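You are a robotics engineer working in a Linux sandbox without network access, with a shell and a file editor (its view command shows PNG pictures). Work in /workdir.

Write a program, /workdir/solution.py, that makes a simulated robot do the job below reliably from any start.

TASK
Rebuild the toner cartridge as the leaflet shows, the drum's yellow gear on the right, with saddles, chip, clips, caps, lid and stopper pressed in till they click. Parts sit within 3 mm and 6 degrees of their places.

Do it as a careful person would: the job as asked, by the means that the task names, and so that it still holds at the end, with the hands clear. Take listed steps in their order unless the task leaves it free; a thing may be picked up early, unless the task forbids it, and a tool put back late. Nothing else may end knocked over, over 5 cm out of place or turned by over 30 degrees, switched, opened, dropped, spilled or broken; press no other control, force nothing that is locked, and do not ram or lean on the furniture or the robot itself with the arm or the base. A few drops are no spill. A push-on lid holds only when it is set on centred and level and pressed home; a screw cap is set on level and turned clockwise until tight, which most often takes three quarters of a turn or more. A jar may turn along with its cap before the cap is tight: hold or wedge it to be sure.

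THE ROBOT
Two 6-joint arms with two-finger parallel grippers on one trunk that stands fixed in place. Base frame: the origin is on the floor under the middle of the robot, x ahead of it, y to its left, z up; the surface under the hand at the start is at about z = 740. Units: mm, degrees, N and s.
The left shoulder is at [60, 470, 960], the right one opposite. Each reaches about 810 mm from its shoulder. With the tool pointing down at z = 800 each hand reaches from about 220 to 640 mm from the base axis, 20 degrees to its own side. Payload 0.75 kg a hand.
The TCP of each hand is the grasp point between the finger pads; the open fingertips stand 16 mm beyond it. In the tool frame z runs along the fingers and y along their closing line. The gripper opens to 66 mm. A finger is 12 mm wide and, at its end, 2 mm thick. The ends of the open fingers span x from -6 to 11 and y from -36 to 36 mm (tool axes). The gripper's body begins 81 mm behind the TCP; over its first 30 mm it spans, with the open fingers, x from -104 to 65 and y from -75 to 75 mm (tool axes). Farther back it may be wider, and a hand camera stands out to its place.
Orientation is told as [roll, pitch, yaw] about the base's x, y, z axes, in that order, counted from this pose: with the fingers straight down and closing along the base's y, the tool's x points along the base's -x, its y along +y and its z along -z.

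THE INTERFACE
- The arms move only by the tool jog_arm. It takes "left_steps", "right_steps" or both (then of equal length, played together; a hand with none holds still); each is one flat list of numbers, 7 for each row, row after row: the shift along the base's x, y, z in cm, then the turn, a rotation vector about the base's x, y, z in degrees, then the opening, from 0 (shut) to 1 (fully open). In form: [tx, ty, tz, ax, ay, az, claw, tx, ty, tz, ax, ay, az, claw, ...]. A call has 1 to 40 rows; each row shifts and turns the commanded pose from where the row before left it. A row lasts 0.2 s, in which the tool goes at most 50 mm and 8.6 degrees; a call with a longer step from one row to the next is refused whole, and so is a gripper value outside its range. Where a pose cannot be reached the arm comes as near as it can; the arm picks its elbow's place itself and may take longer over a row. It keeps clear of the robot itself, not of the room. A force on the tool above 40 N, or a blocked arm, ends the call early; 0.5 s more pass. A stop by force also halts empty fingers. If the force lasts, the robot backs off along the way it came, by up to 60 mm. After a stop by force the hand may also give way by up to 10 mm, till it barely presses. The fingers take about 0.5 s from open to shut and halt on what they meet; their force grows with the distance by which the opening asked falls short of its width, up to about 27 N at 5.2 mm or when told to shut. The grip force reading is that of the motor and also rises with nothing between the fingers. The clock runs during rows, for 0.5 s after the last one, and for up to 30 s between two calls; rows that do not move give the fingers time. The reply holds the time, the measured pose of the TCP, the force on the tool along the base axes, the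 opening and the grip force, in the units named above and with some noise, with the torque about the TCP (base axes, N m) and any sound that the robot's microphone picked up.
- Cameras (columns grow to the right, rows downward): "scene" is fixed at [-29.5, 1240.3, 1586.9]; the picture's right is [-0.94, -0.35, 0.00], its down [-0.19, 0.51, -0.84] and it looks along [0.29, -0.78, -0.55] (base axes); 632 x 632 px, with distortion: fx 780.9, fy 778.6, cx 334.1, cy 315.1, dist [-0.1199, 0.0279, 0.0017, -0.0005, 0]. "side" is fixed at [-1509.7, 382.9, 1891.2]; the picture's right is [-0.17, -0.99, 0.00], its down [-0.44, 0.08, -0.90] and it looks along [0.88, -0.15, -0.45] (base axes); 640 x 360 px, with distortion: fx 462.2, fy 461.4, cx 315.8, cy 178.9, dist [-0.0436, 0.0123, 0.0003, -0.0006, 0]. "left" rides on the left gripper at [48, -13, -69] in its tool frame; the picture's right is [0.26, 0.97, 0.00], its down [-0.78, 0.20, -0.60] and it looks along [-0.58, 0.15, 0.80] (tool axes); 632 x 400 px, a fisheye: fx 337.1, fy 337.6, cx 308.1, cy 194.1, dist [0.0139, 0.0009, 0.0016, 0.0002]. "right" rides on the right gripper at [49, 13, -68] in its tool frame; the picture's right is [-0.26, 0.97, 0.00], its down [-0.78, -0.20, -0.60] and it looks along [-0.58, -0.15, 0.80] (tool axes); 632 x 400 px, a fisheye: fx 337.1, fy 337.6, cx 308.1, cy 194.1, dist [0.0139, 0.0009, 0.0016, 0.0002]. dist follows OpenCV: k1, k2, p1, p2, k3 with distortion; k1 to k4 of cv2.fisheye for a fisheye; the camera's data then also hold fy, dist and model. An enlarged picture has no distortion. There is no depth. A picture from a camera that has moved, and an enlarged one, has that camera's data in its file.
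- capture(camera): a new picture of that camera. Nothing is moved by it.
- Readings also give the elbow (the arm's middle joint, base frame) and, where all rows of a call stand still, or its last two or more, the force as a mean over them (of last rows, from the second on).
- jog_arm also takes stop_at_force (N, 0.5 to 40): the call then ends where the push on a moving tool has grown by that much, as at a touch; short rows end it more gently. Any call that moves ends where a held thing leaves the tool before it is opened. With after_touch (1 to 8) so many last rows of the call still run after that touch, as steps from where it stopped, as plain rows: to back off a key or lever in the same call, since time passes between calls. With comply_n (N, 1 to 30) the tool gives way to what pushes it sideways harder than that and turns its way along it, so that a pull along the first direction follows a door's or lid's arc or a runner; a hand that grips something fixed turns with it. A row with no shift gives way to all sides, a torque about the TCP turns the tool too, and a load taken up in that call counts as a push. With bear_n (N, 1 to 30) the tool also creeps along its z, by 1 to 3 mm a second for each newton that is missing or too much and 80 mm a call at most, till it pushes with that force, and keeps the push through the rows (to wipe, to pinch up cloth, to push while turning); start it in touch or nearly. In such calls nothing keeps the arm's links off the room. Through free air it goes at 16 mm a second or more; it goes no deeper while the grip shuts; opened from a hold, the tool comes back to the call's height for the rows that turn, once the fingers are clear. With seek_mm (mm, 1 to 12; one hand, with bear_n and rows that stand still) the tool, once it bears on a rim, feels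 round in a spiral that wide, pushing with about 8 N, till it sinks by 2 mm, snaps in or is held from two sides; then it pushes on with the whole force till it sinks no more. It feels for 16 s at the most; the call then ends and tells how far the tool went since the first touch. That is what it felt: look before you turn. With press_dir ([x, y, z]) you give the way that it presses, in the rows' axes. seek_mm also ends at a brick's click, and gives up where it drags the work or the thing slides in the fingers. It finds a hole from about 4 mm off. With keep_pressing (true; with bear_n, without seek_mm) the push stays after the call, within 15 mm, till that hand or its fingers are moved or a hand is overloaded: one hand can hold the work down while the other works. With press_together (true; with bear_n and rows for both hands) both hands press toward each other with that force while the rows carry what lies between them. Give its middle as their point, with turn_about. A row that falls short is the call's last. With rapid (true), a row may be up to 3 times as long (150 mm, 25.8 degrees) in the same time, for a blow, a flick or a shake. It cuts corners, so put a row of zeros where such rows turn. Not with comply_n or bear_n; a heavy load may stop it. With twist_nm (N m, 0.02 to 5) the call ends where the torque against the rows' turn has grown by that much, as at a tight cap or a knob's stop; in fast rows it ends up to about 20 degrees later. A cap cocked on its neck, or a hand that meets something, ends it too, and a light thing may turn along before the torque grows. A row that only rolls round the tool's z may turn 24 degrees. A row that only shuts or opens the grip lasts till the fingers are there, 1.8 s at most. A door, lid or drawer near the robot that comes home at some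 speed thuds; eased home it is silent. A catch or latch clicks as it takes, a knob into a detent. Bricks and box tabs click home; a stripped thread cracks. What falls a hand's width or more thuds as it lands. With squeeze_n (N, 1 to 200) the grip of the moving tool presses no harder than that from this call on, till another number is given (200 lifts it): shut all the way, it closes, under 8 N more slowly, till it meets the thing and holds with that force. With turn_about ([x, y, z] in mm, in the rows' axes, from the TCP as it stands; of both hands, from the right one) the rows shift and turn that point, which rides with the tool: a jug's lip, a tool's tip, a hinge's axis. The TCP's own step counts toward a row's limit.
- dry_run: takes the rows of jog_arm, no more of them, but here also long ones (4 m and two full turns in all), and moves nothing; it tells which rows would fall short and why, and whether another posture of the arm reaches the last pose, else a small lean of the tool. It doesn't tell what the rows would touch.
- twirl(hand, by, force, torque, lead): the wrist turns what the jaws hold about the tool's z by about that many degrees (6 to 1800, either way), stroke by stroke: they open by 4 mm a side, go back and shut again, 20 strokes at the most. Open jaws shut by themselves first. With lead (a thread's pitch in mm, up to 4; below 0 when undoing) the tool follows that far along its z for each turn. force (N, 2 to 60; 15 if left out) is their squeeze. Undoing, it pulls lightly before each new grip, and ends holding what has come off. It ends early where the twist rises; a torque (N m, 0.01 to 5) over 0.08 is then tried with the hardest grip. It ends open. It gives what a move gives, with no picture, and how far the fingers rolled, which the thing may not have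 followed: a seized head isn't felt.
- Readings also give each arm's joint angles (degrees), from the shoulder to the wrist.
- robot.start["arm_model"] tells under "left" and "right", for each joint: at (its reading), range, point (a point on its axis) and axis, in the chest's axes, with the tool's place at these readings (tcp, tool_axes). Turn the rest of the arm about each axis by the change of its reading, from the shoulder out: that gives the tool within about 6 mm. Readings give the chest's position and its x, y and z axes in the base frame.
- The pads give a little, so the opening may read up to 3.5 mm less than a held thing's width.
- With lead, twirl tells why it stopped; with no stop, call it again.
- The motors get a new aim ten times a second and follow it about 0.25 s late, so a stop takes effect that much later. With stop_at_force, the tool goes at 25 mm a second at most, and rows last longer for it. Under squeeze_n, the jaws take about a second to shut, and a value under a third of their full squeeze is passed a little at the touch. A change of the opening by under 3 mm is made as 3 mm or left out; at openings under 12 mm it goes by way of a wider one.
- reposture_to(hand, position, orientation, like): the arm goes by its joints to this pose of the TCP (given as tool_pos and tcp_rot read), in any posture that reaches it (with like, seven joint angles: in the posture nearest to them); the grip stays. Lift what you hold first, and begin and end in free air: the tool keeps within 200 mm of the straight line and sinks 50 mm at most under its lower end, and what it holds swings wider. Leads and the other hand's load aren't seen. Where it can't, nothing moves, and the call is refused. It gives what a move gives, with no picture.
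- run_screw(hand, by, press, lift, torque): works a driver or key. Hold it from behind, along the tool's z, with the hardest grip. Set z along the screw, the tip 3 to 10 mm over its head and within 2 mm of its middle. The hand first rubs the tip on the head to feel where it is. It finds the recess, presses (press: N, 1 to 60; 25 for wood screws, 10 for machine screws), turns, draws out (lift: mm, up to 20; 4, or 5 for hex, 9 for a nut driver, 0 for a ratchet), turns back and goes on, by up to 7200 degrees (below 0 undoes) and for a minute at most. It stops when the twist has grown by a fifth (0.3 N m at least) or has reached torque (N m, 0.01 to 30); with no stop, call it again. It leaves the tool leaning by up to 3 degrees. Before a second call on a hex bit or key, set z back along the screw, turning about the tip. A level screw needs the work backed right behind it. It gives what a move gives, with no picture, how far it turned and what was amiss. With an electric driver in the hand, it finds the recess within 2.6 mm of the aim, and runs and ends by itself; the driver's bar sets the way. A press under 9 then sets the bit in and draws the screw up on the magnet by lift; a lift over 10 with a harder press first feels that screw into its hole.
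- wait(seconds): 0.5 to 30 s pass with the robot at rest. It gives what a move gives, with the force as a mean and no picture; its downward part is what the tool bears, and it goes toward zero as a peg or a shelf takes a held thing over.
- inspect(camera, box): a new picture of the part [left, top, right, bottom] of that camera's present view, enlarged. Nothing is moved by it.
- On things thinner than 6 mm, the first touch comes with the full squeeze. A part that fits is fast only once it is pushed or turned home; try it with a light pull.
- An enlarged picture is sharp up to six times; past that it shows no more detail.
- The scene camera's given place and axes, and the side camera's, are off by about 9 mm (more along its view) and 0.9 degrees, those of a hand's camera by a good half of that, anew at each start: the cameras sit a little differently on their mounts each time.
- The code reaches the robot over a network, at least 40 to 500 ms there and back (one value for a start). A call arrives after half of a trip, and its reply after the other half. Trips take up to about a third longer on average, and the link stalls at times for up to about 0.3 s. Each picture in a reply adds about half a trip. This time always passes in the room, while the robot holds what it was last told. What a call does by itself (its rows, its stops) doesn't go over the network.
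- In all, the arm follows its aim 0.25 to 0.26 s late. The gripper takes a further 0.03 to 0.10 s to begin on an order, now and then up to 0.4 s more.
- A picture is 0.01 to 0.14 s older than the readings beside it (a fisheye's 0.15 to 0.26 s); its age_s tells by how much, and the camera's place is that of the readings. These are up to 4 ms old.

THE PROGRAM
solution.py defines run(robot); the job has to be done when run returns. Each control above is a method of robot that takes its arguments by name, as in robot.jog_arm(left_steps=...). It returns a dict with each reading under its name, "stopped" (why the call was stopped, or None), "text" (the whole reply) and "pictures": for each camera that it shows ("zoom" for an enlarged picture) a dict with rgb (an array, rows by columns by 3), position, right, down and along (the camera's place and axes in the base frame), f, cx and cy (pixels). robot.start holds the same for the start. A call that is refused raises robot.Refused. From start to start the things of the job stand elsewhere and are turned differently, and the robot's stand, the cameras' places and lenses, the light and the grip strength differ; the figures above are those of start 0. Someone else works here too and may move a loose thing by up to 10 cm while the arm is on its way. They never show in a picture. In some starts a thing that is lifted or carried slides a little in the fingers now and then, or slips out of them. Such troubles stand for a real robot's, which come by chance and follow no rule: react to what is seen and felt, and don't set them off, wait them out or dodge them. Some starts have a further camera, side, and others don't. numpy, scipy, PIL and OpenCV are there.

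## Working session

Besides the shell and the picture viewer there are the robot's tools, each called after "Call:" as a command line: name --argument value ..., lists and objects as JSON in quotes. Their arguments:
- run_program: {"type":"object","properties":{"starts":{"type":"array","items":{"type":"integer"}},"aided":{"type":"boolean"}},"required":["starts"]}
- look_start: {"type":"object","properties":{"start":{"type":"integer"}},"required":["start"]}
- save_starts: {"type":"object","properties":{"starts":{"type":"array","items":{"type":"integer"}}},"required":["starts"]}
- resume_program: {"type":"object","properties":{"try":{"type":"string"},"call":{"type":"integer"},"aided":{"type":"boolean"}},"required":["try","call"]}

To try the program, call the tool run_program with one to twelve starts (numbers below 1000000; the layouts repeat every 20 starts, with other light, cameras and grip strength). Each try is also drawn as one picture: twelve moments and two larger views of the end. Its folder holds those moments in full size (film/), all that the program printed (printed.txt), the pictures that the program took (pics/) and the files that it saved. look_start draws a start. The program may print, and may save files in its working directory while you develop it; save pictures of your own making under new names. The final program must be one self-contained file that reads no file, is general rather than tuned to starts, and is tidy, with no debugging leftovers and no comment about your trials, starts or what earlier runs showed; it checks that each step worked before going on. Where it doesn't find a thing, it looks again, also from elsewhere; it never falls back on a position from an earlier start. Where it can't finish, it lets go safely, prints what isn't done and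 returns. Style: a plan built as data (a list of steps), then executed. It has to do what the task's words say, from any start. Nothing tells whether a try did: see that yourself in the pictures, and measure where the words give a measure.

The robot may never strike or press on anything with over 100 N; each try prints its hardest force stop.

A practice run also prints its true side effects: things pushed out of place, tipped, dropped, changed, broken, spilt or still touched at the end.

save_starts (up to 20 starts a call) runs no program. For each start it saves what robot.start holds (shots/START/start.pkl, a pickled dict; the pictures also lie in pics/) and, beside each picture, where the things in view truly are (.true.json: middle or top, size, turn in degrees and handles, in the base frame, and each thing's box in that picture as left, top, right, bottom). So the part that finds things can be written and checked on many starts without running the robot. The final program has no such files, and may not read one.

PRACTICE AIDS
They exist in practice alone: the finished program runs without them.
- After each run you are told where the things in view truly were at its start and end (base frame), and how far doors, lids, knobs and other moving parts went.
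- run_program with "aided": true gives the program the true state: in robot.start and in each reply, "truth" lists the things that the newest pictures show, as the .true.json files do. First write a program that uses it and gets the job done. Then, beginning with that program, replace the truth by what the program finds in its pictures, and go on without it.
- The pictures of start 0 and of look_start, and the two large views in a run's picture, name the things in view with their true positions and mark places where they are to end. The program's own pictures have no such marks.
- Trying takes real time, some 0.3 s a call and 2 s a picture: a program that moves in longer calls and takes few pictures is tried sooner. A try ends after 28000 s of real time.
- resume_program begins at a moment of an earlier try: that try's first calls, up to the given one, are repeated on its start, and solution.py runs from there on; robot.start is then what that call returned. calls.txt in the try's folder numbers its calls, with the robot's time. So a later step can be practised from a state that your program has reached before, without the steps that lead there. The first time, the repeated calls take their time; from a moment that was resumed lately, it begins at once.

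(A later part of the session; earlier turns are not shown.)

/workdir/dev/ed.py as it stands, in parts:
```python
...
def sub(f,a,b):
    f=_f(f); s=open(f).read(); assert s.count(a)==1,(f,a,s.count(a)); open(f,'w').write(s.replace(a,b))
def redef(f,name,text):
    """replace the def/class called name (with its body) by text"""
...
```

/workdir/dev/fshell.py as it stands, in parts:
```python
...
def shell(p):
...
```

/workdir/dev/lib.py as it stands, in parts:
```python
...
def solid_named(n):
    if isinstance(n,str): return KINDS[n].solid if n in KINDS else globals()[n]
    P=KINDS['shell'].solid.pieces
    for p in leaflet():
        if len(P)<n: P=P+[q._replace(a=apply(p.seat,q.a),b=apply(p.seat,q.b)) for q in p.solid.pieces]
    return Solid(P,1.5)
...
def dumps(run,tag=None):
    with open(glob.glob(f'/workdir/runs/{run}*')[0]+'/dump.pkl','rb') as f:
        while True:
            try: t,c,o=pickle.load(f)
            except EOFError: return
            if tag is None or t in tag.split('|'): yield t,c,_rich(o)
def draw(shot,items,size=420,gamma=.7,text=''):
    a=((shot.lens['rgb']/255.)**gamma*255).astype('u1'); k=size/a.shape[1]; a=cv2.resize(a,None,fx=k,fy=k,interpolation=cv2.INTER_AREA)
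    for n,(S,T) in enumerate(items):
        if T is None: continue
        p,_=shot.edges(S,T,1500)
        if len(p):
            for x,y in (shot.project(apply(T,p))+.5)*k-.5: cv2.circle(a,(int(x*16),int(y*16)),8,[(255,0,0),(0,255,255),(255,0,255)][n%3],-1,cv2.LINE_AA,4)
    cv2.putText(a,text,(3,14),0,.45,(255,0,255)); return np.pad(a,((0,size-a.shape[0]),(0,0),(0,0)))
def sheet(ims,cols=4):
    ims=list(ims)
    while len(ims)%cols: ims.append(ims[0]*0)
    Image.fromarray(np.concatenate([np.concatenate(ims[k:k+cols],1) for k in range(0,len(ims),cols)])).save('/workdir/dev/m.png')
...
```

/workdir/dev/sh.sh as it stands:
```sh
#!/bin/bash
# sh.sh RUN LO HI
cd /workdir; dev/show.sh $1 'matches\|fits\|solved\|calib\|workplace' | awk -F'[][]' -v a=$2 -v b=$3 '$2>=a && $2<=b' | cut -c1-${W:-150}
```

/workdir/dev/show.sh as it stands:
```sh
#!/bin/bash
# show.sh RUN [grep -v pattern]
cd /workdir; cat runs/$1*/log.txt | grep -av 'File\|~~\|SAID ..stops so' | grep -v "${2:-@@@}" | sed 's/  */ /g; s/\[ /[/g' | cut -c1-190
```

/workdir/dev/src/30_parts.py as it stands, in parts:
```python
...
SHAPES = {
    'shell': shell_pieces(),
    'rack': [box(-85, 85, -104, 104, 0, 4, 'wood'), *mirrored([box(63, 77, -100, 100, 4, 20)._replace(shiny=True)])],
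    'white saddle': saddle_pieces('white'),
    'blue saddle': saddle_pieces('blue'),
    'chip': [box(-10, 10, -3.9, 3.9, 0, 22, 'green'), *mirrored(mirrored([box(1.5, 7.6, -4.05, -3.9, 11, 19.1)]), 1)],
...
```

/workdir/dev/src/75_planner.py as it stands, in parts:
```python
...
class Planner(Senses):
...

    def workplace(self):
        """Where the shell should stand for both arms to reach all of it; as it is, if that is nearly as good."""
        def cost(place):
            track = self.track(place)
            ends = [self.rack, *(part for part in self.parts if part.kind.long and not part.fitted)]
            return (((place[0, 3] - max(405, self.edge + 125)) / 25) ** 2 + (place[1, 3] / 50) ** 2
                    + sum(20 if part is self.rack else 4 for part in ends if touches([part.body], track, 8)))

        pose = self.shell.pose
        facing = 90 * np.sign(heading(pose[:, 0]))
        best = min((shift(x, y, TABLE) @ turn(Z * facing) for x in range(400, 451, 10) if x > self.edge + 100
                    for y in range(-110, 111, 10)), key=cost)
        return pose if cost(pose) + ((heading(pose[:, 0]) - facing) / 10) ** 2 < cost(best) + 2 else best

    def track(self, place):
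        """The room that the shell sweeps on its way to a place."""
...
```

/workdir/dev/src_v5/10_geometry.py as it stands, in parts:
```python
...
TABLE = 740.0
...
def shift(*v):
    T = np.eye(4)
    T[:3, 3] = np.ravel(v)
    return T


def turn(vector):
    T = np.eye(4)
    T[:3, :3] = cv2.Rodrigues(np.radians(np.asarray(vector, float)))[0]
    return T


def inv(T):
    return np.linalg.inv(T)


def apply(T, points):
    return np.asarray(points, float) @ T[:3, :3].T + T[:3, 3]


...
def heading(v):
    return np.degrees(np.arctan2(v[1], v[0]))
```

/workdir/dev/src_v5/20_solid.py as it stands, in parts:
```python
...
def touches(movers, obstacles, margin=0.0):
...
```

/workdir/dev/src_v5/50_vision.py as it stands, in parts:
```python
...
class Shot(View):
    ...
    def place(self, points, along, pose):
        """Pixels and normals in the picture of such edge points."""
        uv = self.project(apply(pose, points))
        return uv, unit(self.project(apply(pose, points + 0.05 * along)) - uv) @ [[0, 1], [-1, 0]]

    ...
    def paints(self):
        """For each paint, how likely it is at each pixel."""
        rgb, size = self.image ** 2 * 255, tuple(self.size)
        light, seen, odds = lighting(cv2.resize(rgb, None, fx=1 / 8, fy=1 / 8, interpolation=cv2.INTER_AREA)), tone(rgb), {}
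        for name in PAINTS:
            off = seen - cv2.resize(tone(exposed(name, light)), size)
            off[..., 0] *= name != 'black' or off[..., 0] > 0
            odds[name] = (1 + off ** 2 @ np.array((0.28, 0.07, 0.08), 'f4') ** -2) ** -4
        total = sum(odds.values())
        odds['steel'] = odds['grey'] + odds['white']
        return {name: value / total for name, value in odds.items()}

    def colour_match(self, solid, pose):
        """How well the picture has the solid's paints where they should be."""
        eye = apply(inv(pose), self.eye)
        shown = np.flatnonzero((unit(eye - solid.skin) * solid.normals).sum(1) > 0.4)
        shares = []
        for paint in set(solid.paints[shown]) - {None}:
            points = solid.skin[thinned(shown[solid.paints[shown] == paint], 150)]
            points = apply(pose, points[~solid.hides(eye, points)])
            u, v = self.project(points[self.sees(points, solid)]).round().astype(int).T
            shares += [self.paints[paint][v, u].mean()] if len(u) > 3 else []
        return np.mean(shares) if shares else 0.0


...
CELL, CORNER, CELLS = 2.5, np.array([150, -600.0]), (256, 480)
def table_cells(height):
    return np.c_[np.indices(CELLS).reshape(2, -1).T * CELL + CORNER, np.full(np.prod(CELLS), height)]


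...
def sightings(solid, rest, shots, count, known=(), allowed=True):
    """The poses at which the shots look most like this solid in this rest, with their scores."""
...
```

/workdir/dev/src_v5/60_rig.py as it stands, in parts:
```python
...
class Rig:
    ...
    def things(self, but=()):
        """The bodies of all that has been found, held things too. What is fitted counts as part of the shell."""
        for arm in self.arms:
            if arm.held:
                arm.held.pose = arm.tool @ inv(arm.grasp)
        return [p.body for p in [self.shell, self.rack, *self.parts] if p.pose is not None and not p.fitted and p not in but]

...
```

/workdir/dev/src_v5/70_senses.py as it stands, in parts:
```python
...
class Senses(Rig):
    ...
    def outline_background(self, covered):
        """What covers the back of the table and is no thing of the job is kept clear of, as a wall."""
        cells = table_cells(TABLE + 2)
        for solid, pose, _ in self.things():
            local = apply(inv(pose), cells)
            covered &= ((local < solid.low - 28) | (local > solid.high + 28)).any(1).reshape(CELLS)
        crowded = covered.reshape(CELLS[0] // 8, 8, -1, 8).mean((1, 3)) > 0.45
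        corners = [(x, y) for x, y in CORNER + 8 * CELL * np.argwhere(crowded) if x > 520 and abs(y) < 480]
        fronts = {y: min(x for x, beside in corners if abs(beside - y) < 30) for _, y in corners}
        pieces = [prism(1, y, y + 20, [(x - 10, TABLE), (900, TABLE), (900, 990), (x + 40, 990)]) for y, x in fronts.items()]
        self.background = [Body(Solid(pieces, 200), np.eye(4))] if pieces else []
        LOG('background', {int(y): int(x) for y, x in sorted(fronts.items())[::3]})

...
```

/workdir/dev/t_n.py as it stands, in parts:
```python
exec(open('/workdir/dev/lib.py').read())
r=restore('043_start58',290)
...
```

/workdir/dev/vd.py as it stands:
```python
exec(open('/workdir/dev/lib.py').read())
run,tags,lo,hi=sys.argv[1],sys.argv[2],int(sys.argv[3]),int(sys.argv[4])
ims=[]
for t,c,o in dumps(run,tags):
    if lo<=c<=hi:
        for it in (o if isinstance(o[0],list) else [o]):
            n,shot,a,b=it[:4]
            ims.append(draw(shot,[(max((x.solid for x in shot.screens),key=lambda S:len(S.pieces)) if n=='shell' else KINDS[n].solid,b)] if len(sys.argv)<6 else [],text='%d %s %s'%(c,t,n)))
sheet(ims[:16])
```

```bash
cd /workdir; export OMP_NUM_THREADS=1 OPENBLAS_NUM_THREADS=1; python3 - <<'E'
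exec(open('/workdir/dev/ed.py').read())
redef('75','workplace','''    def workplace(self):
        """Where the shell should stand for both arms to reach all of it; as it is, if that is nearly as good.
        A shell that faces away has its saddles at the far side, and so belongs nearer."""
        def cost(place):
            track = self.track(place)
            ends = [self.rack, *(part for part in self.parts if part.kind.long and not part.fitted)]
            return (((place[0, 3] - depth) / 16) ** 2 + (place[1, 3] / 50) ** 2
                    + sum(20 if part is self.rack else 4 for part in ends if touches([part.body], track, 8)))

        pose = self.shell.pose
        facing = 90 * np.sign(heading(pose[:, 0]))
        depth = max(405, self.edge + 125) - 38 * (facing > 0)
        best = min((shift(depth + x, y, TABLE) @ turn(Z * facing) for x in (-10, 0, 10, 20) for y in range(-110, 111, 10)), key=cost)
        return pose if cost(pose) + ((heading(pose[:, 0]) - facing) / 10) ** 2 < cost(best) + 2 else best
''')
sub('50',"return {name: value / total for name, value in odds.items()}","return {name: (value / total).astype('f2') for name, value in odds.items()}")
sub('50',"shares += [self.paints[paint][v, u].mean()] if","shares += [self.paints[paint][v, u].mean(dtype=float)] if")
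sub('70',"""        cells = table_cells(TABLE + 2)
        allowed = (cells[:, 0] > self.edge) & (cells[:, 0] < 760) & (np.abs(cells[:, 1]) < 580)
        for solid, pose, _ in [] if kind.long else self.background:
            allowed[allowed] = solid.depth(apply(inv(pose), cells[allowed])) > 20
        known = self.things([self.rack])
        candidates = [s for rest in kind.rests[:2] for s in sightings(kind.solid, rest, shots, 4, known, allowed.reshape(CELLS))]
""","""        cells = table_cells(TABLE + 2).reshape(*CELLS, 3)
        allowed = (cells[..., 0] > self.edge) & (cells[..., 0] < 760) & (np.abs(cells[..., 1]) < 580)
        for solid, pose, _ in [] if kind.long else self.background:
            allowed &= [solid.depth(apply(inv(pose), row)) > 20 for row in cells]
        known = self.things([self.rack])
        candidates = [s for rest in kind.rests[:2] for s in sightings(kind.solid, rest, shots, 4, known, allowed)]
""")
E
cat dev/ed.py; W=150 dev/sh.sh 043_start57 690 760
```

```text
import glob
def _f(f): return glob.glob('/workdir/dev/src/'+f+'*')[0]
def sub(f,a,b):
    f=_f(f); s=open(f).read(); assert s.count(a)==1,(f,a,s.count(a)); open(f,'w').write(s.replace(a,b))
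def redef(f,name,text):
    """replace the def/class called name (with its body) by text"""
    import re
    f=_f(f); L=open(f).read().split('\n'); idx=[i for i,l in enumerate(L) if re.match(r'\s*(def|class) '+name+r'\b',l)]; assert len(idx)==1,(name,idx)
    i=idx[0]; ind=len(L[i])-len(L[i].lstrip()); j=i+1
    while j<len(L) and (not L[j].strip() or len(L[j])-len(L[j].lstrip())>ind): j+=1
    while not L[j-1].strip(): j-=1
    new=text.strip('\n').split('\n') if text.strip() else []
    open(f,'w').write('\n'.join(L[:i]+new+L[j+(0 if new else 1):]))
[690] last look cap 1.13 [0.09 0.56 -0.51 -0.01 0.1 -0.1 ]
[690] take cap left 64 [0.11 0.56 -0.51 -0.01 0.1 -0.1 ]
[694] approach 4 0.38
[695] close in -0.22 [0.78 0.97 -0.22]
[696] gripped 51.5 52 [0.21 1.44 -0.71 0.27 -0.03 0.52]
[698] in hand cap 0.74 [0.53 0.04 -0.63 0.07 -2.04 0.08] 51.5 True
[702] in hand cap 0.75 [-0.45 0.12 0.72 -0.13 2.55 -0.03] 51.5 True
[703] approach 1 0.7
[706] close in 2.17 [1.75 -1.31 2.17]
[709] plan cap 3.31 L(420,219,up0)38°w52=1.0 L(393,166,up2)52°w52=2.3
[712] last look cap 0.99 [0.12 -0.03 1.48 0.15 0.05 -0.09]
[712] take cap left 64 [0.14 -0.08 1.48 0.15 0.05 -0.09]
[715] approach 3 0.43
[716] close in 0.45 [0.36 -0.74 0.53]
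[717] gripped 51.2 52 [0.06 -1.02 0.04 0.28 -0.07 0.08]
[719] in hand cap 0.9 [-0.22 0.01 0.07 -0.4 1.58 -0.19] 51.2 True
[724] shell [1.4 -2.43 0.07 0.14 -0.01 0.14]
[724] in hand cap 0.86 [-0.1 0.13 0.42 0.09 -1.26 0.16] 51.2 True
[724] joint 0.58 0.78 [0.91 -1.99 0.11 0.14 -0.05 0.44]
[727] observer True
[730] shell [-0.62 -0.33 0.09 0.06 0.02 -0.51] [-0.23 -0.14 0.54 0.02 0.01 -0.49]
[730] in hand cap 0.83 [-0.14 0. 0.28 0.26 -0.34 0.18] 51.2 True
[730] joint 0.66 0.78 [-0.61 -0.14 0.19 0.1 -0.03 -0.46]
[733] approach 3 0.56
[734] down (0, 0) [-0.12 0.09 3.56 -0.12 0.09 3.56]
[735] press 4 [0.55 -0.08 -0.05] [-3.9 1.2 9.9] 51.2
[736] press 8 [1.07 -0.26 -0.07] [-4.2 4.1 14.6] 51.2
[737] press 12 [1.87 -0.41 -0.71] [-2.6 3.4 19.4] 51.2
[738] press 16 [2.48 -0.36 -2.18] [-5.1 4.6 23.6] 51.5
[739] press 20 [2.57 0.49 -5.28] [-6.8 2.4 26.5] 51.5
[740] SAID ['stopped in row 3 (left hand): the force on the tool passed its limit at 40 N (the readings are from after the stop); the commanded pose i
[740] TROUBLE fit the cap: the left arm was stopped: stopped in row 3 (left hand): the force on the tool passed its limit at 40 N (the readings are fr
[747] in hand cap 0.78 [0.99 0.01 -2.25 -1.03 16.28 -0.38] 51.5 True
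[748] approach 1 0.76
[751] close in 2.4 [0.56 0.39 2.4 ]
[754] STEP 12 fit the cap
[757] find shell 0.67 [1.09 -1.22 -0.31 0.46 0.08 -0.4 ]
[757] plan cap 4.24 L(421,220,up0)38°w52=0.7 L(396,163,up2)52°w52=3.5
```

```bash
cd /workdir; cat dev/devlog.py; sed -n 736,744p runs/043_start57/calls.txt | cut -c1-300; grep -a "^\[740\]" runs/043_start57/log.txt | cut -c1-700
```

```text
import pickle, time, traceback, os, builtins
np.set_printoptions(precision=2, suppress=True, linewidth=220)
CALLS = [0]
def LOG(*a):
    with open('log.txt', 'a') as f: builtins.print('[%d]' % CALLS[0], *[round(float(x), 2) if isinstance(x, (float, np.floating)) else x for x in a], file=f)
def _plain(o):
    if isinstance(o, View):
        names = {id(k.solid): n for n, k in KINDS.items()}; names.update({id(globals()[n]): n for n in ('FINGER', 'PALM', 'UPPER_LINK', 'FORE_LINK')})
        return dict(shot=True, lens={k: (cv2.imencode('.png', v)[1] if k == 'rgb' else v) for k, v in o.lens.items()}, camera=o.camera, screens=[(names.get(id(b.solid)) or len(b.solid.pieces), b.pose, b.margin) for b in o.screens])
    return [_plain(x) for x in o] if isinstance(o, (list, tuple)) else o
def DUMP(tag, o):
    with open('dump.pkl', 'ab') as f: pickle.dump((tag, CALLS[0], _plain(o)), f)
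class Counted:
    def __init__(s, robot): s.r = robot; s.start = robot.start; s.Refused = robot.Refused
    def __getattr__(s, name):
        def call(**k):
            CALLS[0] += 1
            reply = getattr(s.r, name)(**k)
            said = SAID(reply) if name == 'jog_arm' else [l for l in reply['text'].split('\n') if 'heard' in l]
            if said: LOG('    SAID', said)
            return reply
        return call
def SAID(reply): return [l for l in reply['text'].split('\n') if not l.startswith(('left', 'right', 'time_s', 'chest', 'head', 'stops so far'))]
import io, zlib, base64
def _statics():
    d = {('kind', n): k for n, k in KINDS.items()}; d.update({('solid', n): k.solid for n, k in KINDS.items()}); d['unknown'] = UNKNOWN.solid
    return d
def SAVE(rig, step):
    ids = {id(v): k for k, v in _statics().items()}; ids[id(rig.robot)] = 'robot'
    class P(pickle.Pickler):
        def persistent_id(s, o):
            if id(o) in ids: return ids[id(o)]
            if isinstance(o, Solid): return ('pieces', [tuple(p) for p in o.pieces])
            if isinstance(o, np.ndarray) and o.ndim == 3 and o.dtype == 'u1': return ('zeros', o.shape)
    plain = dict(rig={k: v for k, v in vars(rig).items() if k not in ('arms', 'parts', 'shell', 'rack', 'background', 'under_way')}, background=[tuple(b) for b in rig.background],
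                 arms=[{k: v for k, v in vars(a).items() if k not in ('twin', 'held', 'reply')} for a in rig.arms], parts=[(p.pose, p.fitted, p.sure) for p in [rig.shell, rig.rack, *rig.parts]], step=step, calls=CALLS[0])
    b = io.BytesIO(); P(b).dump(plain); open('state%04d.pkl' % CALLS[0], 'wb').write(b.getvalue()); LOG('STATE', step)
def RESTORE(cls, robot, blob):
    class U(pickle.Unpickler):
        def persistent_load(s, k):
            if k == 'robot': return robot
            if k[0] == 'pieces': return Solid([Piece(*p) for p in k[1]], 200)
            if k[0] == 'zeros': return np.zeros(k[1], 'u1')
            return _statics()[k]
    s = U(io.BytesIO(blob)).load(); start = robot.start
    robot.start = dict(pictures=dict(left=None, right=None), **{h + k: v for h in ('left', 'right') for k, v in (('_tcp_rot', [0, 0, 0]), ('_tool_pos', [300, 0, 900]), ('_finger_gap', 66))})
    rig = cls(robot, leaflet()); vars(rig).update(s['rig']); rig.background = [Body(*b) for b in s['background']]
    for a, v in zip(rig.arms, s['arms']): vars(a).update(v); a.sounds = rig.sounds
    for p, v in zip([rig.shell, rig.rack, *rig.parts], s['parts']): p.pose, p.fitted, p.sure = v
    for p in rig.parts:
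        if p.fitted: rig.shell.solid = rig.shell.solid; PIECES = rig.shell.solid.pieces + [q._replace(a=apply(p.seat, q.a), b=apply(p.seat, q.b)) for q in p.solid.pieces]; rig.shell.solid = type('S', (), dict(pieces=PIECES))
    if any(p.fitted for p in rig.parts): rig.shell.solid = Solid(rig.shell.solid.pieces, 1.5)
    for a, v in zip(rig.arms, s['arms']):
        if v.get('aim') is None: a.aim = a.angles
    CALLS[0] = s['calls']; return rig, s['step']
736 2356.8 s jog_arm
737 2358.0 s jog_arm
738 2359.3 s jog_arm
739 2360.5 s jog_arm
740 2361.8 s jog_arm
741 2363.0 s jog_arm
742 2367.3 s jog_arm
743 2368.5 s jog_arm
744 2377.4 s jog_arm
[740]     SAID ['stopped in row 3 (left hand): the force on the tool passed its limit at 40 N (the readings are from after the stop); the commanded pose is now the measured one']
[740] TROUBLE fit the cap: the left arm was stopped: stopped in row 3 (left hand): the force on the tool passed its limit at 40 N (the readings are from after the stop); the commanded pose is now the measured one
```

```bash
cd /workdir; export OMP_NUM_THREADS=1 OPENBLAS_NUM_THREADS=1; W=150 dev/sh.sh 043_start57 757 800 | grep -v "last look\|take\|close in\|gripped"; python3 dev/vd.py 043_start57 hand 722 790; for d in runs/043_start{56,57,59,60,61,62,63,64} runs/042*; do echo $d; grep -a -A60 "STEP 1[23] fit the cap" $d/log.txt >/dev/null; awk '/STEP 12/,/STEP 14/' $d/log.txt | grep -a "plan cap\| down \|pressed\|press " | awk '/press /{n=$3; l=$0; next} /pressed/{print "     ", l; print; next} /down/{print}' | tr -s ' ' | cut -c1-100 | paste - - - ; done
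```

```text
[757] find shell 0.67 [1.09 -1.22 -0.31 0.46 0.08 -0.4 ]
[757] plan cap 4.24 L(421,220,up0)38°w52=0.7 L(396,163,up2)52°w52=3.5
[762] approach 1 0.89
[767] in hand cap 0.9 [1.72 0.19 -0.76 0.27 1.21 0.03] 51.5 True
[772] shell [-0.12 -0.44 0.41 0.1 -0.09 0.03]
[772] in hand cap 0.8 [0.52 -0.19 -0.78 -0.22 -0.95 -0.05] 51.5 True
[772] joint 0.66 0.77 [0.15 -0.34 0.42 0.15 -0.16 0.03]
[775] observer True
[778] shell [-0.14 0.04 0.03 0.04 0. -0.06] [0.47 1.19 0.33 -0.02 -0.02 -0.08]
[778] in hand cap 0.63 [-0.35 0.25 1.13 -0.12 -0.58 -0.39] 51.5 True
[778] joint 0.62 0.64 [-0.18 0.26 0.04 0.12 0. -0.08]
[786] approach 8 0.8
[787] down (0, 0) [-0.12 0.16 5.18 -0.12 0.16 5.18]
[788] press 4 [0.77 0.22 -2.86] [-1.3 1.1 3.7] 51.5
[789] SAID ['heard: snap']
[789] press 8 [1.37 0.17 -5.01] [-2.8 0.2 10.3] 51.5
[789] pressed True [-0.25 1.48 0.17 -0.25 1.48 0.17]
[796] find shell 0.68 [-1.18 0.43 -0.08 0.32 0.19 -0.3 ]
[796] STATE 13
[796] STEP 13 fit the cap
[796] plan cap 5.33 R(290,5,up0)0°w52=0.1 R(388,-176,up0)0°w52=0.2 R(388,-176,up0)38°w52=1.2 R(392,-90,up2)52°w52=2.4
runs/043_start56
[680] down (0, 0) [-0.35 -0.1 4.21 -0.35 -0.1 4.21]	 [683] press 12 [-0.4 -0.91 -4.65] [-3.1 -3.8 12.2] 51.2	[683] pressed True [ 0.57 -0.49 -0.44 0.57 -0.49 -0.44]
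[717] down (0, 0) [-0.01 -0.18 4.37 -0.01 -0.18 4.37]	 [720] press 12 [-0.72 -0.57 -4.7 ] [ 0.6 1.3 14.8] 51.5	[720] pressed True [ 0.58 -0.91 -0.33 0.58 -0.91 -0.33]
runs/043_start57
[734] down (0, 0) [-0.12 0.09 3.56 -0.12 0.09 3.56]	[787] down (0, 0) [-0.12 0.16 5.18 -0.12 0.16 5.18]	 [789] press 8 [ 1.37 0.17 -5.01] [-2.8 0.2 10.3] 51.5
[789] pressed True [-0.25 1.48 0.17 -0.25 1.48 0.17]	[840] down (0, 0) [ 0.33 -0.42 4.25 0.33 -0.42 4.25]	 [842] press 8 [ 0.21 0.2 -4.17] [-5.7 -3.3 12. ] 51.2
[842] pressed True [ 0.12 -0.24 0.08 0.12 -0.24 0.08]		
runs/043_start59
[792] down (0, 0) [0.6 0.07 5.61 0.6 0.07 5.61]	 [795] press 12 [-0.32 0.41 -5.71] [-1.8 2.7 13.4] 51.3	[795] pressed True [ 0.2 -0.26 -0.1 0.2 -0.26 -0.1 ]
[843] down (0, 0) [0.08 0.54 5.72 0.08 0.54 5.72]	 [845] press 8 [-0.18 0.89 -6. ] [-4.8 5.8 7.9] 51.3	[845] pressed True [-0.78 0.38 -0.29 -0.78 0.38 -0.29]
runs/043_start60
[704] down (0, 0) [0.74 0.52 6.16 0.74 0.52 6.16]	 [706] press 8 [ 0.16 0.22 -5.93] [-4.2 3.3 11.6] 51.4	[706] pressed True [0.56 0.65 0.23 0.56 0.65 0.23]
[756] down (0, 0) [ 0.27 -0.11 3.39 0.27 -0.11 3.39]	 [758] press 8 [ 0.4 0.64 -3.48] [-1.3 -3.5 10.7] 51.4	[758] pressed True [-0.38 0.27 -0.09 -0.38 0.27 -0.09]
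runs/043_start61
[854] down (0, 0) [-0.98 0.55 6.24 -0.98 0.55 6.24]	 [857] press 12 [-0.4 -0.59 -5.93] [-3.8 -4.6 15.2] 51.2	[857] pressed True [-0.39 0.18 0.31 -0.39 0.18 0.31]
[911] down (0, 0) [-0.33 0.6 5.85 -0.33 0.6 5.85]	 [914] press 12 [ 1.06 -0.85 -5.77] [-4. -4.3 18.4] 51.2	[914] pressed True [0.48 1.66 0.08 0.48 1.66 0.08]
runs/043_start62
[787] down (0, 0) [-0.22 -0.04 6.58 -0.22 -0.04 6.58]	 [790] press 12 [-0.56 -0.67 -5.55] [-2.7 -3.1 15.3] 51.2	[790] pressed True [ 0.44 -0.57 1.02 0.44 -0.57 1.02]
[822] down (0, 0) [-1.04 -0.53 6.77 -1.04 -0.53 6.77]	 [825] press 12 [-1.14 -1.68 -6.7 ] [-0.6 -2.5 9.4] 51.6	[825] pressed True [ 0.62 -1.66 0.07 0.62 -1.66 0.07]
runs/043_start63
[808] down (0, 0) [-0.29 0.15 4.4 -0.29 0.15 4.4 ]	 [810] press 8 [-0.08 -0.33 -4.57] [-4.7 1.9 10.8] 51.4	[810] pressed True [ 0.04 0.06 -0.17 0.04 0.06 -0.17]
[858] down (0, 0) [-0.5 0.62 5.31 -0.5 0.62 5.31]	 [860] press 8 [ 0.12 -0.49 -5.31] [-4.3 -4.5 11.1] 51.5	[860] pressed True [-0.04 0.75 0.02 -0.04 0.75 0.02]
runs/043_start64
[1129] down (0, 0) [-0.12 -0.08 5.39 -0.12 -0.08 5.39]	 [1132] press 12 [ 0.53 -0.15 -5.48] [-4.5 5.6 15.6] 51.3	[1132] pressed True [ 0.08 0.38 -0.08 0.08 0.38 -0.08]
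[1162] down (0, 0) [-0.25 0.74 6.13 -0.25 0.74 6.13]	 [1164] press 8 [-0.58 -0.51 -5.9 ] [2. 1.6 9.8] 50.8	[1164] pressed True [0.26 0.17 0.23 0.26 0.17 0.23]
runs/042_start46
[827] down (0, 0) [-0.63 -0.23 4.42 -0.63 -0.23 4.42]	 [830] press 12 [-0.09 -0.35 -4.34] [ 0.7 0.8 11.6] 51.3	[830] pressed True [-0.27 -0.3 0.08 -0.27 -0.3 0.08]
[875] down (0, 0) [ 0.22 -0.19 3.98 0.22 -0.19 3.98]	 [877] press 8 [ 0.28 0.15 -4.14] [-5.1 -3.4 14. ] 51.3	[877] pressed True [ 0.05 0.07 -0.15 0.05 0.07 -0.15]
runs/042_start47
[802] down (0, 0) [ 0.18 -0.3 4.48 0.18 -0.3 4.48]	 [804] press 8 [ 0.58 0.61 -4.76] [-6. 4.8 15.1] 51.5	[804] pressed True [-0.43 0.27 -0.27 -0.43 0.27 -0.27]
[858] down (0, 0) [-0.07 -0.51 4.92 -0.07 -0.51 4.92]	 [860] press 8 [ 0.83 -0.04 -5.12] [-6.6 -6.4 12.4] 51.1	[860] pressed True [-0.06 0.3 -0.21 -0.06 0.3 -0.21]
runs/042_start48
[739] down (0, 0) [-0.03 0.15 4.58 -0.03 0.15 4.58]	 [742] press 12 [-0.35 0.11 -4.34] [-2.8 -4.6 11.3] 51.3	[742] pressed True [-0.11 -0.18 0.24 -0.11 -0.18 0.24]
[794] down (0, 0) [ 0.13 -0.5 3.99 0.13 -0.5 3.99]	 [796] press 8 [ 0.86 -0.03 -4.03] [-3.6 -1.9 9.2] 51.5	[796] pressed True [ 0.14 0.34 -0.03 0.14 0.34 -0.03]
runs/042_start50
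[772] down (0, 0) [ 0.42 -0.49 6.04 0.42 -0.49 6.04]	 [774] press 8 [-1.15 -1.18 -5.82] [ 0.7 2.2 10.3] 11.1	[774] pressed True [-0.78 0.65 0.22 -0.78 0.65 0.22]
[804] down (0, 0) [-0.09 0.05 4.86 -0.09 0.05 4.86]	 [806] press 8 [-0.7 0.49 -4.5 ] [ 1.3 -2.5 10.8] 51.3	[806] pressed True [0.39 0.74 0.36 0.39 0.74 0.36]
runs/042_start52
[914] down (0, 0) [0.08 0.41 3.45 0.08 0.41 3.45]	 [916] press 8 [ 0.27 -0.13 -3.69] [-4.4 3.9 12.9] 51.3	[916] pressed True [ 0.2 0.67 -0.24 0.2 0.67 -0.24]
[946] down (0, 0) [-1.04 0.56 6.63 -1.04 0.56 6.63]	 [951] press 20 [-1.54 -2.96 -8.9 ] [ 0.9 2.5 14.6] 51.5	[951] pressed True [ 1.97 -0.71 -2.28 1.97 -0.71 -2.28]
runs/042_start53
[770] down (0, 0) [0.01 0.42 3.85 0.01 0.42 3.85]	 [773] press 12 [-0.1 0.11 -3.57] [-0.8 -1.8 11.4] 51.5	[773] pressed True [-0.1 0.32 0.28 -0.1 0.32 0.28]
[804] down (0, 0) [ 0.38 -0.63 4.19 0.38 -0.63 4.19]	 [806] press 8 [ 0.58 0.3 -3.91] [-5.5 -4.8 13.2] 51.5	[806] pressed True [ 0.07 -0.07 0.28 0.07 -0.07 0.28]
runs/042_start54
[690] down (0, 0) [-0.4 0.24 3.46 -0.4 0.24 3.46]	 [692] press 8 [ 0.88 -0.35 -3.54] [-2.7 2.5 13. ] 51.3	[692] pressed True [-0.03 1.09 -0.08 -0.03 1.09 -0.08]
[741] down (0, 0) [ 0.38 -0.18 4.12 0.38 -0.18 4.12]	 [743] press 8 [ 0.29 0.01 -3.9 ] [-5. -1.6 10.4] 51.3	[743] pressed True [0.35 0.1 0.23 0.35 0.1 0.23]
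runs/042_start55
[710] down (0, 0) [ 0.34 -0.01 4.37 0.34 -0.01 4.37]	 [713] press 12 [-0.2 0.42 -4.5 ] [ 0.1 0.4 14. ] 51.5	[713] pressed True [-0.1 -0.2 -0.13 -0.1 -0.2 -0.13]
[782] down (0, 0) [-0.38 -0.47 3.95 -0.38 -0.47 3.95]	 [784] press 8 [ 0.7 -0.09 -4.21] [-6.1 -3.4 13.7] 51.3	[784] pressed True [-0.27 0.21 -0.26 -0.27 0.21 -0.26]
```

View /workdir/dev/m.png

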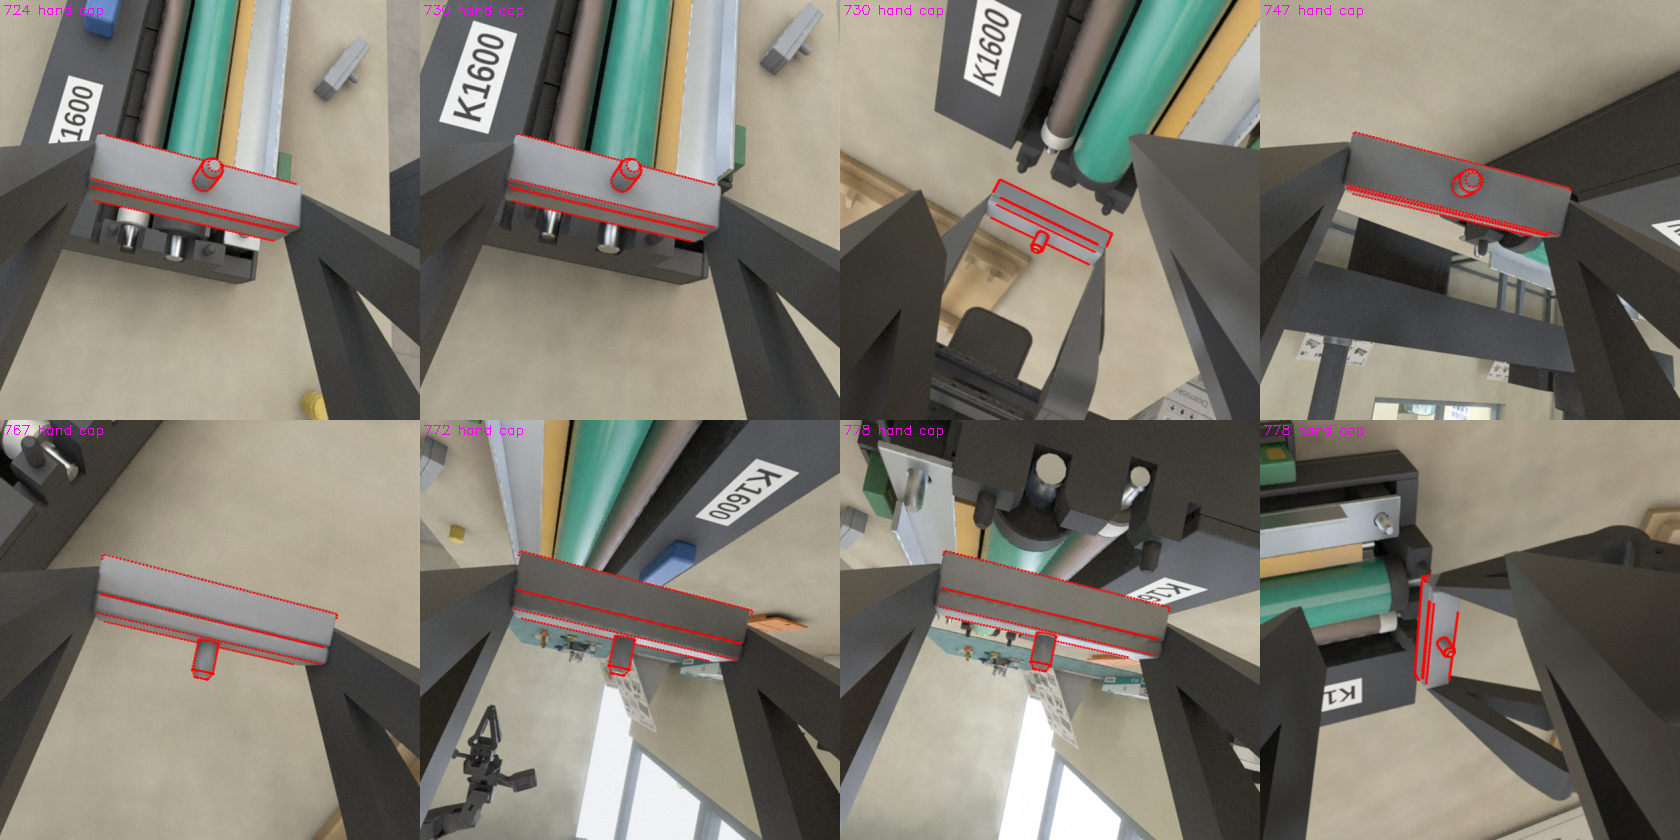

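```bash
cd /workdir; W=150 dev/sh.sh 043_start61 228 400 | grep -v "close in\|gripped\|approach" | head -60; echo; W=150 dev/sh.sh 043_start63 270 345 | grep -v "close in\|gripped\|approach"
```

```text
[230] in hand clip 0.79 [0.93 0.15 1.28 -0.1 -0.72 0.03] 12.0 True
[233] in hand clip 0.8 [0.18 -0.02 -0.42 -0.07 -0.17 -0.01] 12.0 True
[245] last look shell 0.41 [0.7 -0.04 0.16 0.01 0.01 -0.75]
[245] TROUBLE fit the chip: the shell is not where it was
[248] STEP 2 fit the chip
[251] find shell 0.16 [14.54 -17.17 -13.31 -3.22 0.27 -1.37]
[271] find shell 0.32 [-7.4 -7.03 -0.18 -9.13 -0.97 174.31]
[289] find shell 0.32 [-0.34 -2.55 -1.23 -12.9 -2.9 170.91]
[289] TROUBLE fit the chip: the shell is nowhere to be seen
[291] STEP 2 fit the chip
[294] find shell 0.26 [8.05 -0.04 -0.71 -0.5 2.77 -1.62]
[314] find shell 0.32 [-24.18 -9.23 0.11 1.93 -9.59 -11.5 ]
[333] find shell 0.3 [-7.75 -6.65 5.87 -14.12 -1.28 170.57]
[333] TROUBLE fit the chip: the shell is nowhere to be seen
[335] STEP 2 fit the chip
[338] find shell 0.3 [6.84 -1.31 -6.67 1.82 -5.37 -2.02]
[356] find shell 0.23 [6.02 -3.03 -12.75 0.41 -4.93 -9.75]
[377] find shell 0.33 [-23.59 -4.58 0.83 1.15 -9.92 -5.57]
[377] TROUBLE fit the chip: the shell is nowhere to be seen
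[379] STEP 2 fit the chip
[382] find shell 0.63 [-14.06 -2.67 -0.1 -0.14 0.16 0.83]
[382] plan stopper 1.96 R(480,-179,up2)0°w16=0.1 R(494,-255,up2)0°w16=0.2 R(494,-255,up2)0°w16=0.2 R(438,-85,up2)0°w16=0.1
[385] last look stopper 1.35 [-0.63 -2.11 0.71 0.01 0.04 1.53]
[385] take stopper right 28 [-0.61 -2.03 0.71 0.01 0.04 1.53]
[392] in hand stopper 0.87 [-0.04 0.11 0.03 -0.36 -0.09 -0.05] 14.6 True
[394] in hand stopper 0.86 [-0.04 -0.02 0.13 -0.08 0.11 -0.06] 14.6 True

[279] find shell 0.67 [0.47 -0.14 0.1 -0.1 -0.11 0.24]
[279] plan chip 0.4 L(367,178,up2)0°w20=0.1 L(354,70,up2)0°w20=0.4
[282] last look chip 1.18 [0.27 -0.08 -1.13 -0.13 0. -0.87]
[282] take chip left 32 [0.24 -0.01 -1.12 -0.13 0. -0.87]
[288] in hand chip 1.0 [0.01 0.12 -1.24 -0.08 -1.28 -0.34] 18.9 True
[292] shell [-1.15 -0.36 -0.13 0.01 0. 0.03]
[292] in hand chip 1.0 [0.1 0.01 -0.21 -0.11 -0.08 -0.07] 18.9 True
[292] joint 0.05 0.94 [-0.29 -0.35 -0.26 -0.01 0.03 0.01]
[292] TROUBLE fit the chip: the shell is not where it was
[298] in hand chip 1.0 [0.12 0.01 -0.24 -0.07 -0.07 -0.03] 18.9 True
[305] STEP 2 fit the chip
[308] find shell 0.14 [14.46 -13.29 -1.79 -0.81 -5. 1.45]
[329] find shell 0.7 [4.06 11.23 0.73 0.33 -0.21 176.58]
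[331] recognise cap 1.15 0.47 [320.3 -121.06 746. ] [1. 0. -0.] 21
[334] last look shell 1.09 [-0.03 -0.27 0.73 0. 0.13 0.03]
[334] take shell right 14.7 [0.03 -0.31 0.86 0. 0.13 0.03]
[345] find shell 0.7 [0.03 -0.01 0.61 -0.14 0.12 -0.34]
[345] plan chip 0.4 L(365,178,up2)0°w20=0.1 L(355,69,up2)0°w20=0.4
```

```bash
cd /workdir; W=150 dev/sh.sh 043_start64 995 1060 | grep -v "close in\|gripped\|approach" | head -40; echo; W=150 dev/sh.sh 043_start64 1235 1300 | grep -v "close in\|gripped\|approach" | head -30; echo;  W=150 dev/sh.sh 043_start64 305 440 | grep -v "close in\|gripped\|approach" | head -70
```

```text
[995] press 12 [0.14 -0.84 -3.05] [2.6 1.4 14. ] 13.1
[996] press 16 [-0.1 -1.06 -3.05] [-2.1 -3.2 15.9] 13.1
[997] press 20 [0.1 -1.35 -2.95] [3.8 2.8 19.4] 13.1
[998] press 24 [-0.03 -1.54 -3.43] [11. 10.2 21.8] 13.1
[999] SAID ['heard: snap']
[999] press 28 [-0.53 -2.07 -4.35] [3.6 3. 24.7] 13.1
[999] pressed True [1.68 -0.04 0.05 1.68 -0.18 -0.01]
[1005] find shell 0.77 [-1.63 0.73 0.29 -0.44 0.41 0.45]
[1005] STATE 10
[1005] STEP 10 fit the wiper
[1005] plan wiper 0.13 R(410,-317,up2)0°w1=0.1 R(372,-1,up2)0°w1=0.1
[1009] last look wiper 0.87 [1.18 -0.65 -0.77 -0.01 0.02 -0.06]
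[1009] take wiper right 13.6 [1.18 -0.63 -0.77 -0.01 0.02 -0.06]
[1014] in hand wiper 0.8 [-0.04 -0.36 0.23 0.4 -0.24 -0.42] 1.2 True
[1017] shell [0.87 -0.5 0.24 -0.01 -0.03 0.17]
[1017] in hand wiper 0.81 [0.04 0.1 -0.25 -0.16 -1.52 -0.37] 1.2 True
[1017] joint 0.26 0.8 [0.85 -0.52 0.34 -0.01 -0.04 0.17]
[1017] TROUBLE fit the wiper: the shell is not where it was
[1023] in hand wiper 0.78 [-0. -0.08 0.1 -0.42 0.22 0.29] 1.2 True
[1028] STEP 10 fit the wiper
[1031] find shell 0.78 [0.52 -0.61 0.72 0.56 0.09 0.21]
[1031] plan wiper 0.15 R(409,-317,up2)0°w1=0.1 R(373,-2,up2)0°w1=0.1
[1036] last look wiper 0.95 [0.38 -0.03 -0.04 -0. 0.01 -0.14]
[1036] take wiper right 13.6 [0.39 -0.01 -0.03 -0. 0.01 -0.14]
[1042] in hand wiper 0.97 [-0.01 -0.3 -0.32 -0.84 -0.05 -0.23] 1.2 True
[1045] shell [0.16 0.47 0.43 -0.02 -0.04 0.36]
[1045] in hand wiper 0.98 [4. 0.07 -0.3 -0.24 0.43 0.17] 1.2 True
[1045] joint 0.64 0.98 [0.02 0.53 0.62 -0.02 -0.06 0.35]
[1047] observer True
[1051] shell [-0.35 0.23 0.68 -0.03 0. -0.3 ] [-0.25 0.57 -1.25 0.31 -0.09 -0.31]
[1051] in hand wiper 0.81 [-2.75 0.43 -1.79 -0.36 -0.54 -0.25] 1.2 True
[1051] joint 0.76 0.85 [-0.55 0.3 0.84 -0.05 -0.15 -0.33]
[1058] down (0, 0) [0.66 1.02 0.74 0.65 1.55 1.43]

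[1235] SAID ['heard: snap']
[1235] press 16 [-0.56 -0.58 -5.29] [-0.5 -0.3 16.4] 11.9
[1235] pressed True [0.15 0.25 0.35 0.15 0.25 0.35]
[1241] find shell 0.72 [-0.54 0.18 -0.36 0.11 0.02 -0.01]
[1241] STATE 16
[1241] STEP 16 fit the cover
[1241] plan cover 1.01 R(698,-396,up2)23°w48=0.5 R(413,-2,up2)23°w48=0.6
[1243] last look cover 1.4 [0.02 0.36 2.33 -0.06 0.08 -0.02]
[1243] take cover right 60 [0.04 0.39 2.4 -0.06 0.08 -0.02]
[1250] in hand cover 0.99 [1.63 0.14 -0.02 -0.35 0.02 0.35] 47.3 True
[1254] shell [0.57 -0.23 -0.33 0.03 0.02 -0.06]
[1254] in hand cover 0.99 [0.1 0.09 -0.26 -0.01 0.12 0.05] 47.3 True
[1254] joint 0.32 0.99 [0.62 -0.26 -0.49 0.03 0.02 -0.01]
[1254] TROUBLE fit the cover: the shell is not where it was
[1261] in hand cover 0.99 [0.07 -0. 0.05 -0.05 -0.09 -0.07] 47.3 True
[1268] STEP 16 fit the cover
[1270] find shell 0.68 [-0.33 -0.39 -0.13 -0.18 0.12 -0.06]
[1270] plan cover 1.15 R(701,-394,up2)23°w48=0.5 R(412,-2,up2)23°w48=0.6
[1273] last look cover 1.38 [0.88 1.45 2.36 -0.09 0.05 -0.09]
[1273] take cover right 60 [0.87 1.52 2.42 -0.09 0.05 -0.09]
[1280] in hand cover 0.95 [-0.91 -0.25 -0.18 0.07 -0.29 0.22] 47.3 True
[1285] shell [-0.17 -0.95 -0. 0. 0.01 0.35]
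[1285] in hand cover 0.95 [-0.34 0.15 -0.04 -0.01 0.15 0.07] 47.3 True
[1285] joint 0.88 0.94 [-0.17 -1.02 0.03 0.01 0.02 0.32]
[1287] observer True
[1292] shell [1.25 0.67 -0.28 -0.06 0.05 -0.09] [-0.13 1.39 0.17 0.14 -0.04 -0.08]
[1292] in hand cover 0.83 [3.04 -0.67 -0.71 -0.5 -0.46 -0.16] 47.3 True
[1292] joint 0.67 0.92 [1.2 2.14 -0.38 -0.09 -0.08 -0.07]
[1297] down (0, 0) [-0.74 -0.25 0.43 -0.74 0.76 1.6 ]

[310] down (0, 0) [-0.28 0.39 7.43 -0.28 0.39 7.43]
[311] press 4 [-0.12 0.08 -1.21] [1.2 -2.7 6.7] 18.9
[312] press 8 [0.15 0.09 -2.19] [-2.9 3.7 7.8] 18.9
[313] SAID ['heard: snap']
[313] press 12 [-0.14 0.12 -6.7 ] [2.5 -2.9 9.9] 18.9
[313] pressed True [-0.35 0.24 0.73 -0.35 0.24 0.73]
[319] find shell 0.66 [-1.3 0.22 0.54 0.62 0.3 -0.04]
[321] recognise clip 1.36 0.33 [318.28 -74.84 747.35] [0. 0. 1.] 1
[324] recognise clip 0 0 [576.87 -254.49 746.95] [0. 0. 1.] -135
[378] candidate clip 0.87 [575. -255. 746.95]
[381] recognise clip 0 0 [575. -255. 746.95] [0. 0. 1.] 106
[381] TROUBLE fit the chip: the clip is nowhere to be seen
[384] STEP 2 fit the chip
[387] find shell 0.73 [0.27 0.32 -0.36 0.38 -0.16 0.03]
[422] candidate clip 0.58 [575. -252.5 746.95]
[425] recognise clip 0 0 [575. -252.5 746.95] [0. 0. 1.] -78
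[425] TROUBLE fit the chip: the clip is nowhere to be seen
[428] STEP 2 fit the chip
[431] find shell 0.72 [-0.15 -0.32 -0.15 0.33 -0.13 -0.04]
```

```bash
cd /workdir; export OMP_NUM_THREADS=1 OPENBLAS_NUM_THREADS=1; cat dev/pic.py; cat > dev/t_l.py <<'E'
exec(open('/workdir/dev/lib.py').read())
ims=[]
for t,c,o in dumps('043_start61','recognise'):
    if c==245: ims.append(draw(o[1],[(solid_named('shell'),o[2]),(solid_named('shell'),o[3])],text=str(c)))
for c in (251,271,289,294,314,382):
    f=glob.glob('/workdir/runs/043_start61/pics/%03d_*.png'%c)
    if f: 
        a=np.array(Image.open(f[0]).convert('RGB')); a=cv2.resize(a,None,fx=420/a.shape[1],fy=420/a.shape[1]); cv2.putText(a,str(c),(3,14),0,.45,(255,0,255)); ims.append(np.pad(a,((0,420-a.shape[0]),(0,0),(0,0))))
for t,c,o in dumps('043_start64','recognise|shell'):
    if t=='recognise' and c in(324,381,425): ims.append(draw(o[1],[(solid_named('clip'),o[2])],text=str(c)))
    if t=='shell' and c in(1017,1254): ims.append(draw(o[0][1],[(solid_named({1017:len(SHAPES['shell'])+30}.get(c,999)),o[0][3])],text=str(c)))
sheet(ims,4)
E
python3 dev/t_l.py
```

```text
"""pic.py RUN LO HI: the program's pictures between these calls"""
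import sys,glob
from PIL import Image,ImageDraw
d=glob.glob('/workdir/runs/%s*'%sys.argv[1])[0]; lo,hi=map(int,sys.argv[2:4])
calls=[int(l.split()[0]) for l in open(d+'/calls.txt') if l.split()[-1] in('inspect','capture')]
pics=sorted((p for p in glob.glob(d+'/pics/*.png') if int(p.split('/')[-1].split('_')[0])>0),key=lambda p:int(p.split('/')[-1].split('_')[0]))
print(len(calls),len(pics)); calls=calls[len(calls)-len(pics):]
S=[(c,p) for c,p in zip(calls,pics) if lo<=c<=hi][:12]; n=min(4,len(S)); k=1400//n if n>2 else 640
W=Image.new('RGB',(k*n,k*-(-len(S)//n)))
for i,(c,p) in enumerate(S):
    im=Image.open(p).convert('RGB').point(lambda v:255*(v/255)**.75); im.thumbnail((k,k)); ImageDraw.Draw(im).text((3,3),str(c),(255,0,255)); W.paste(im,(i%n*k,i//n*k))
W.save('/workdir/dev/m.png')
```

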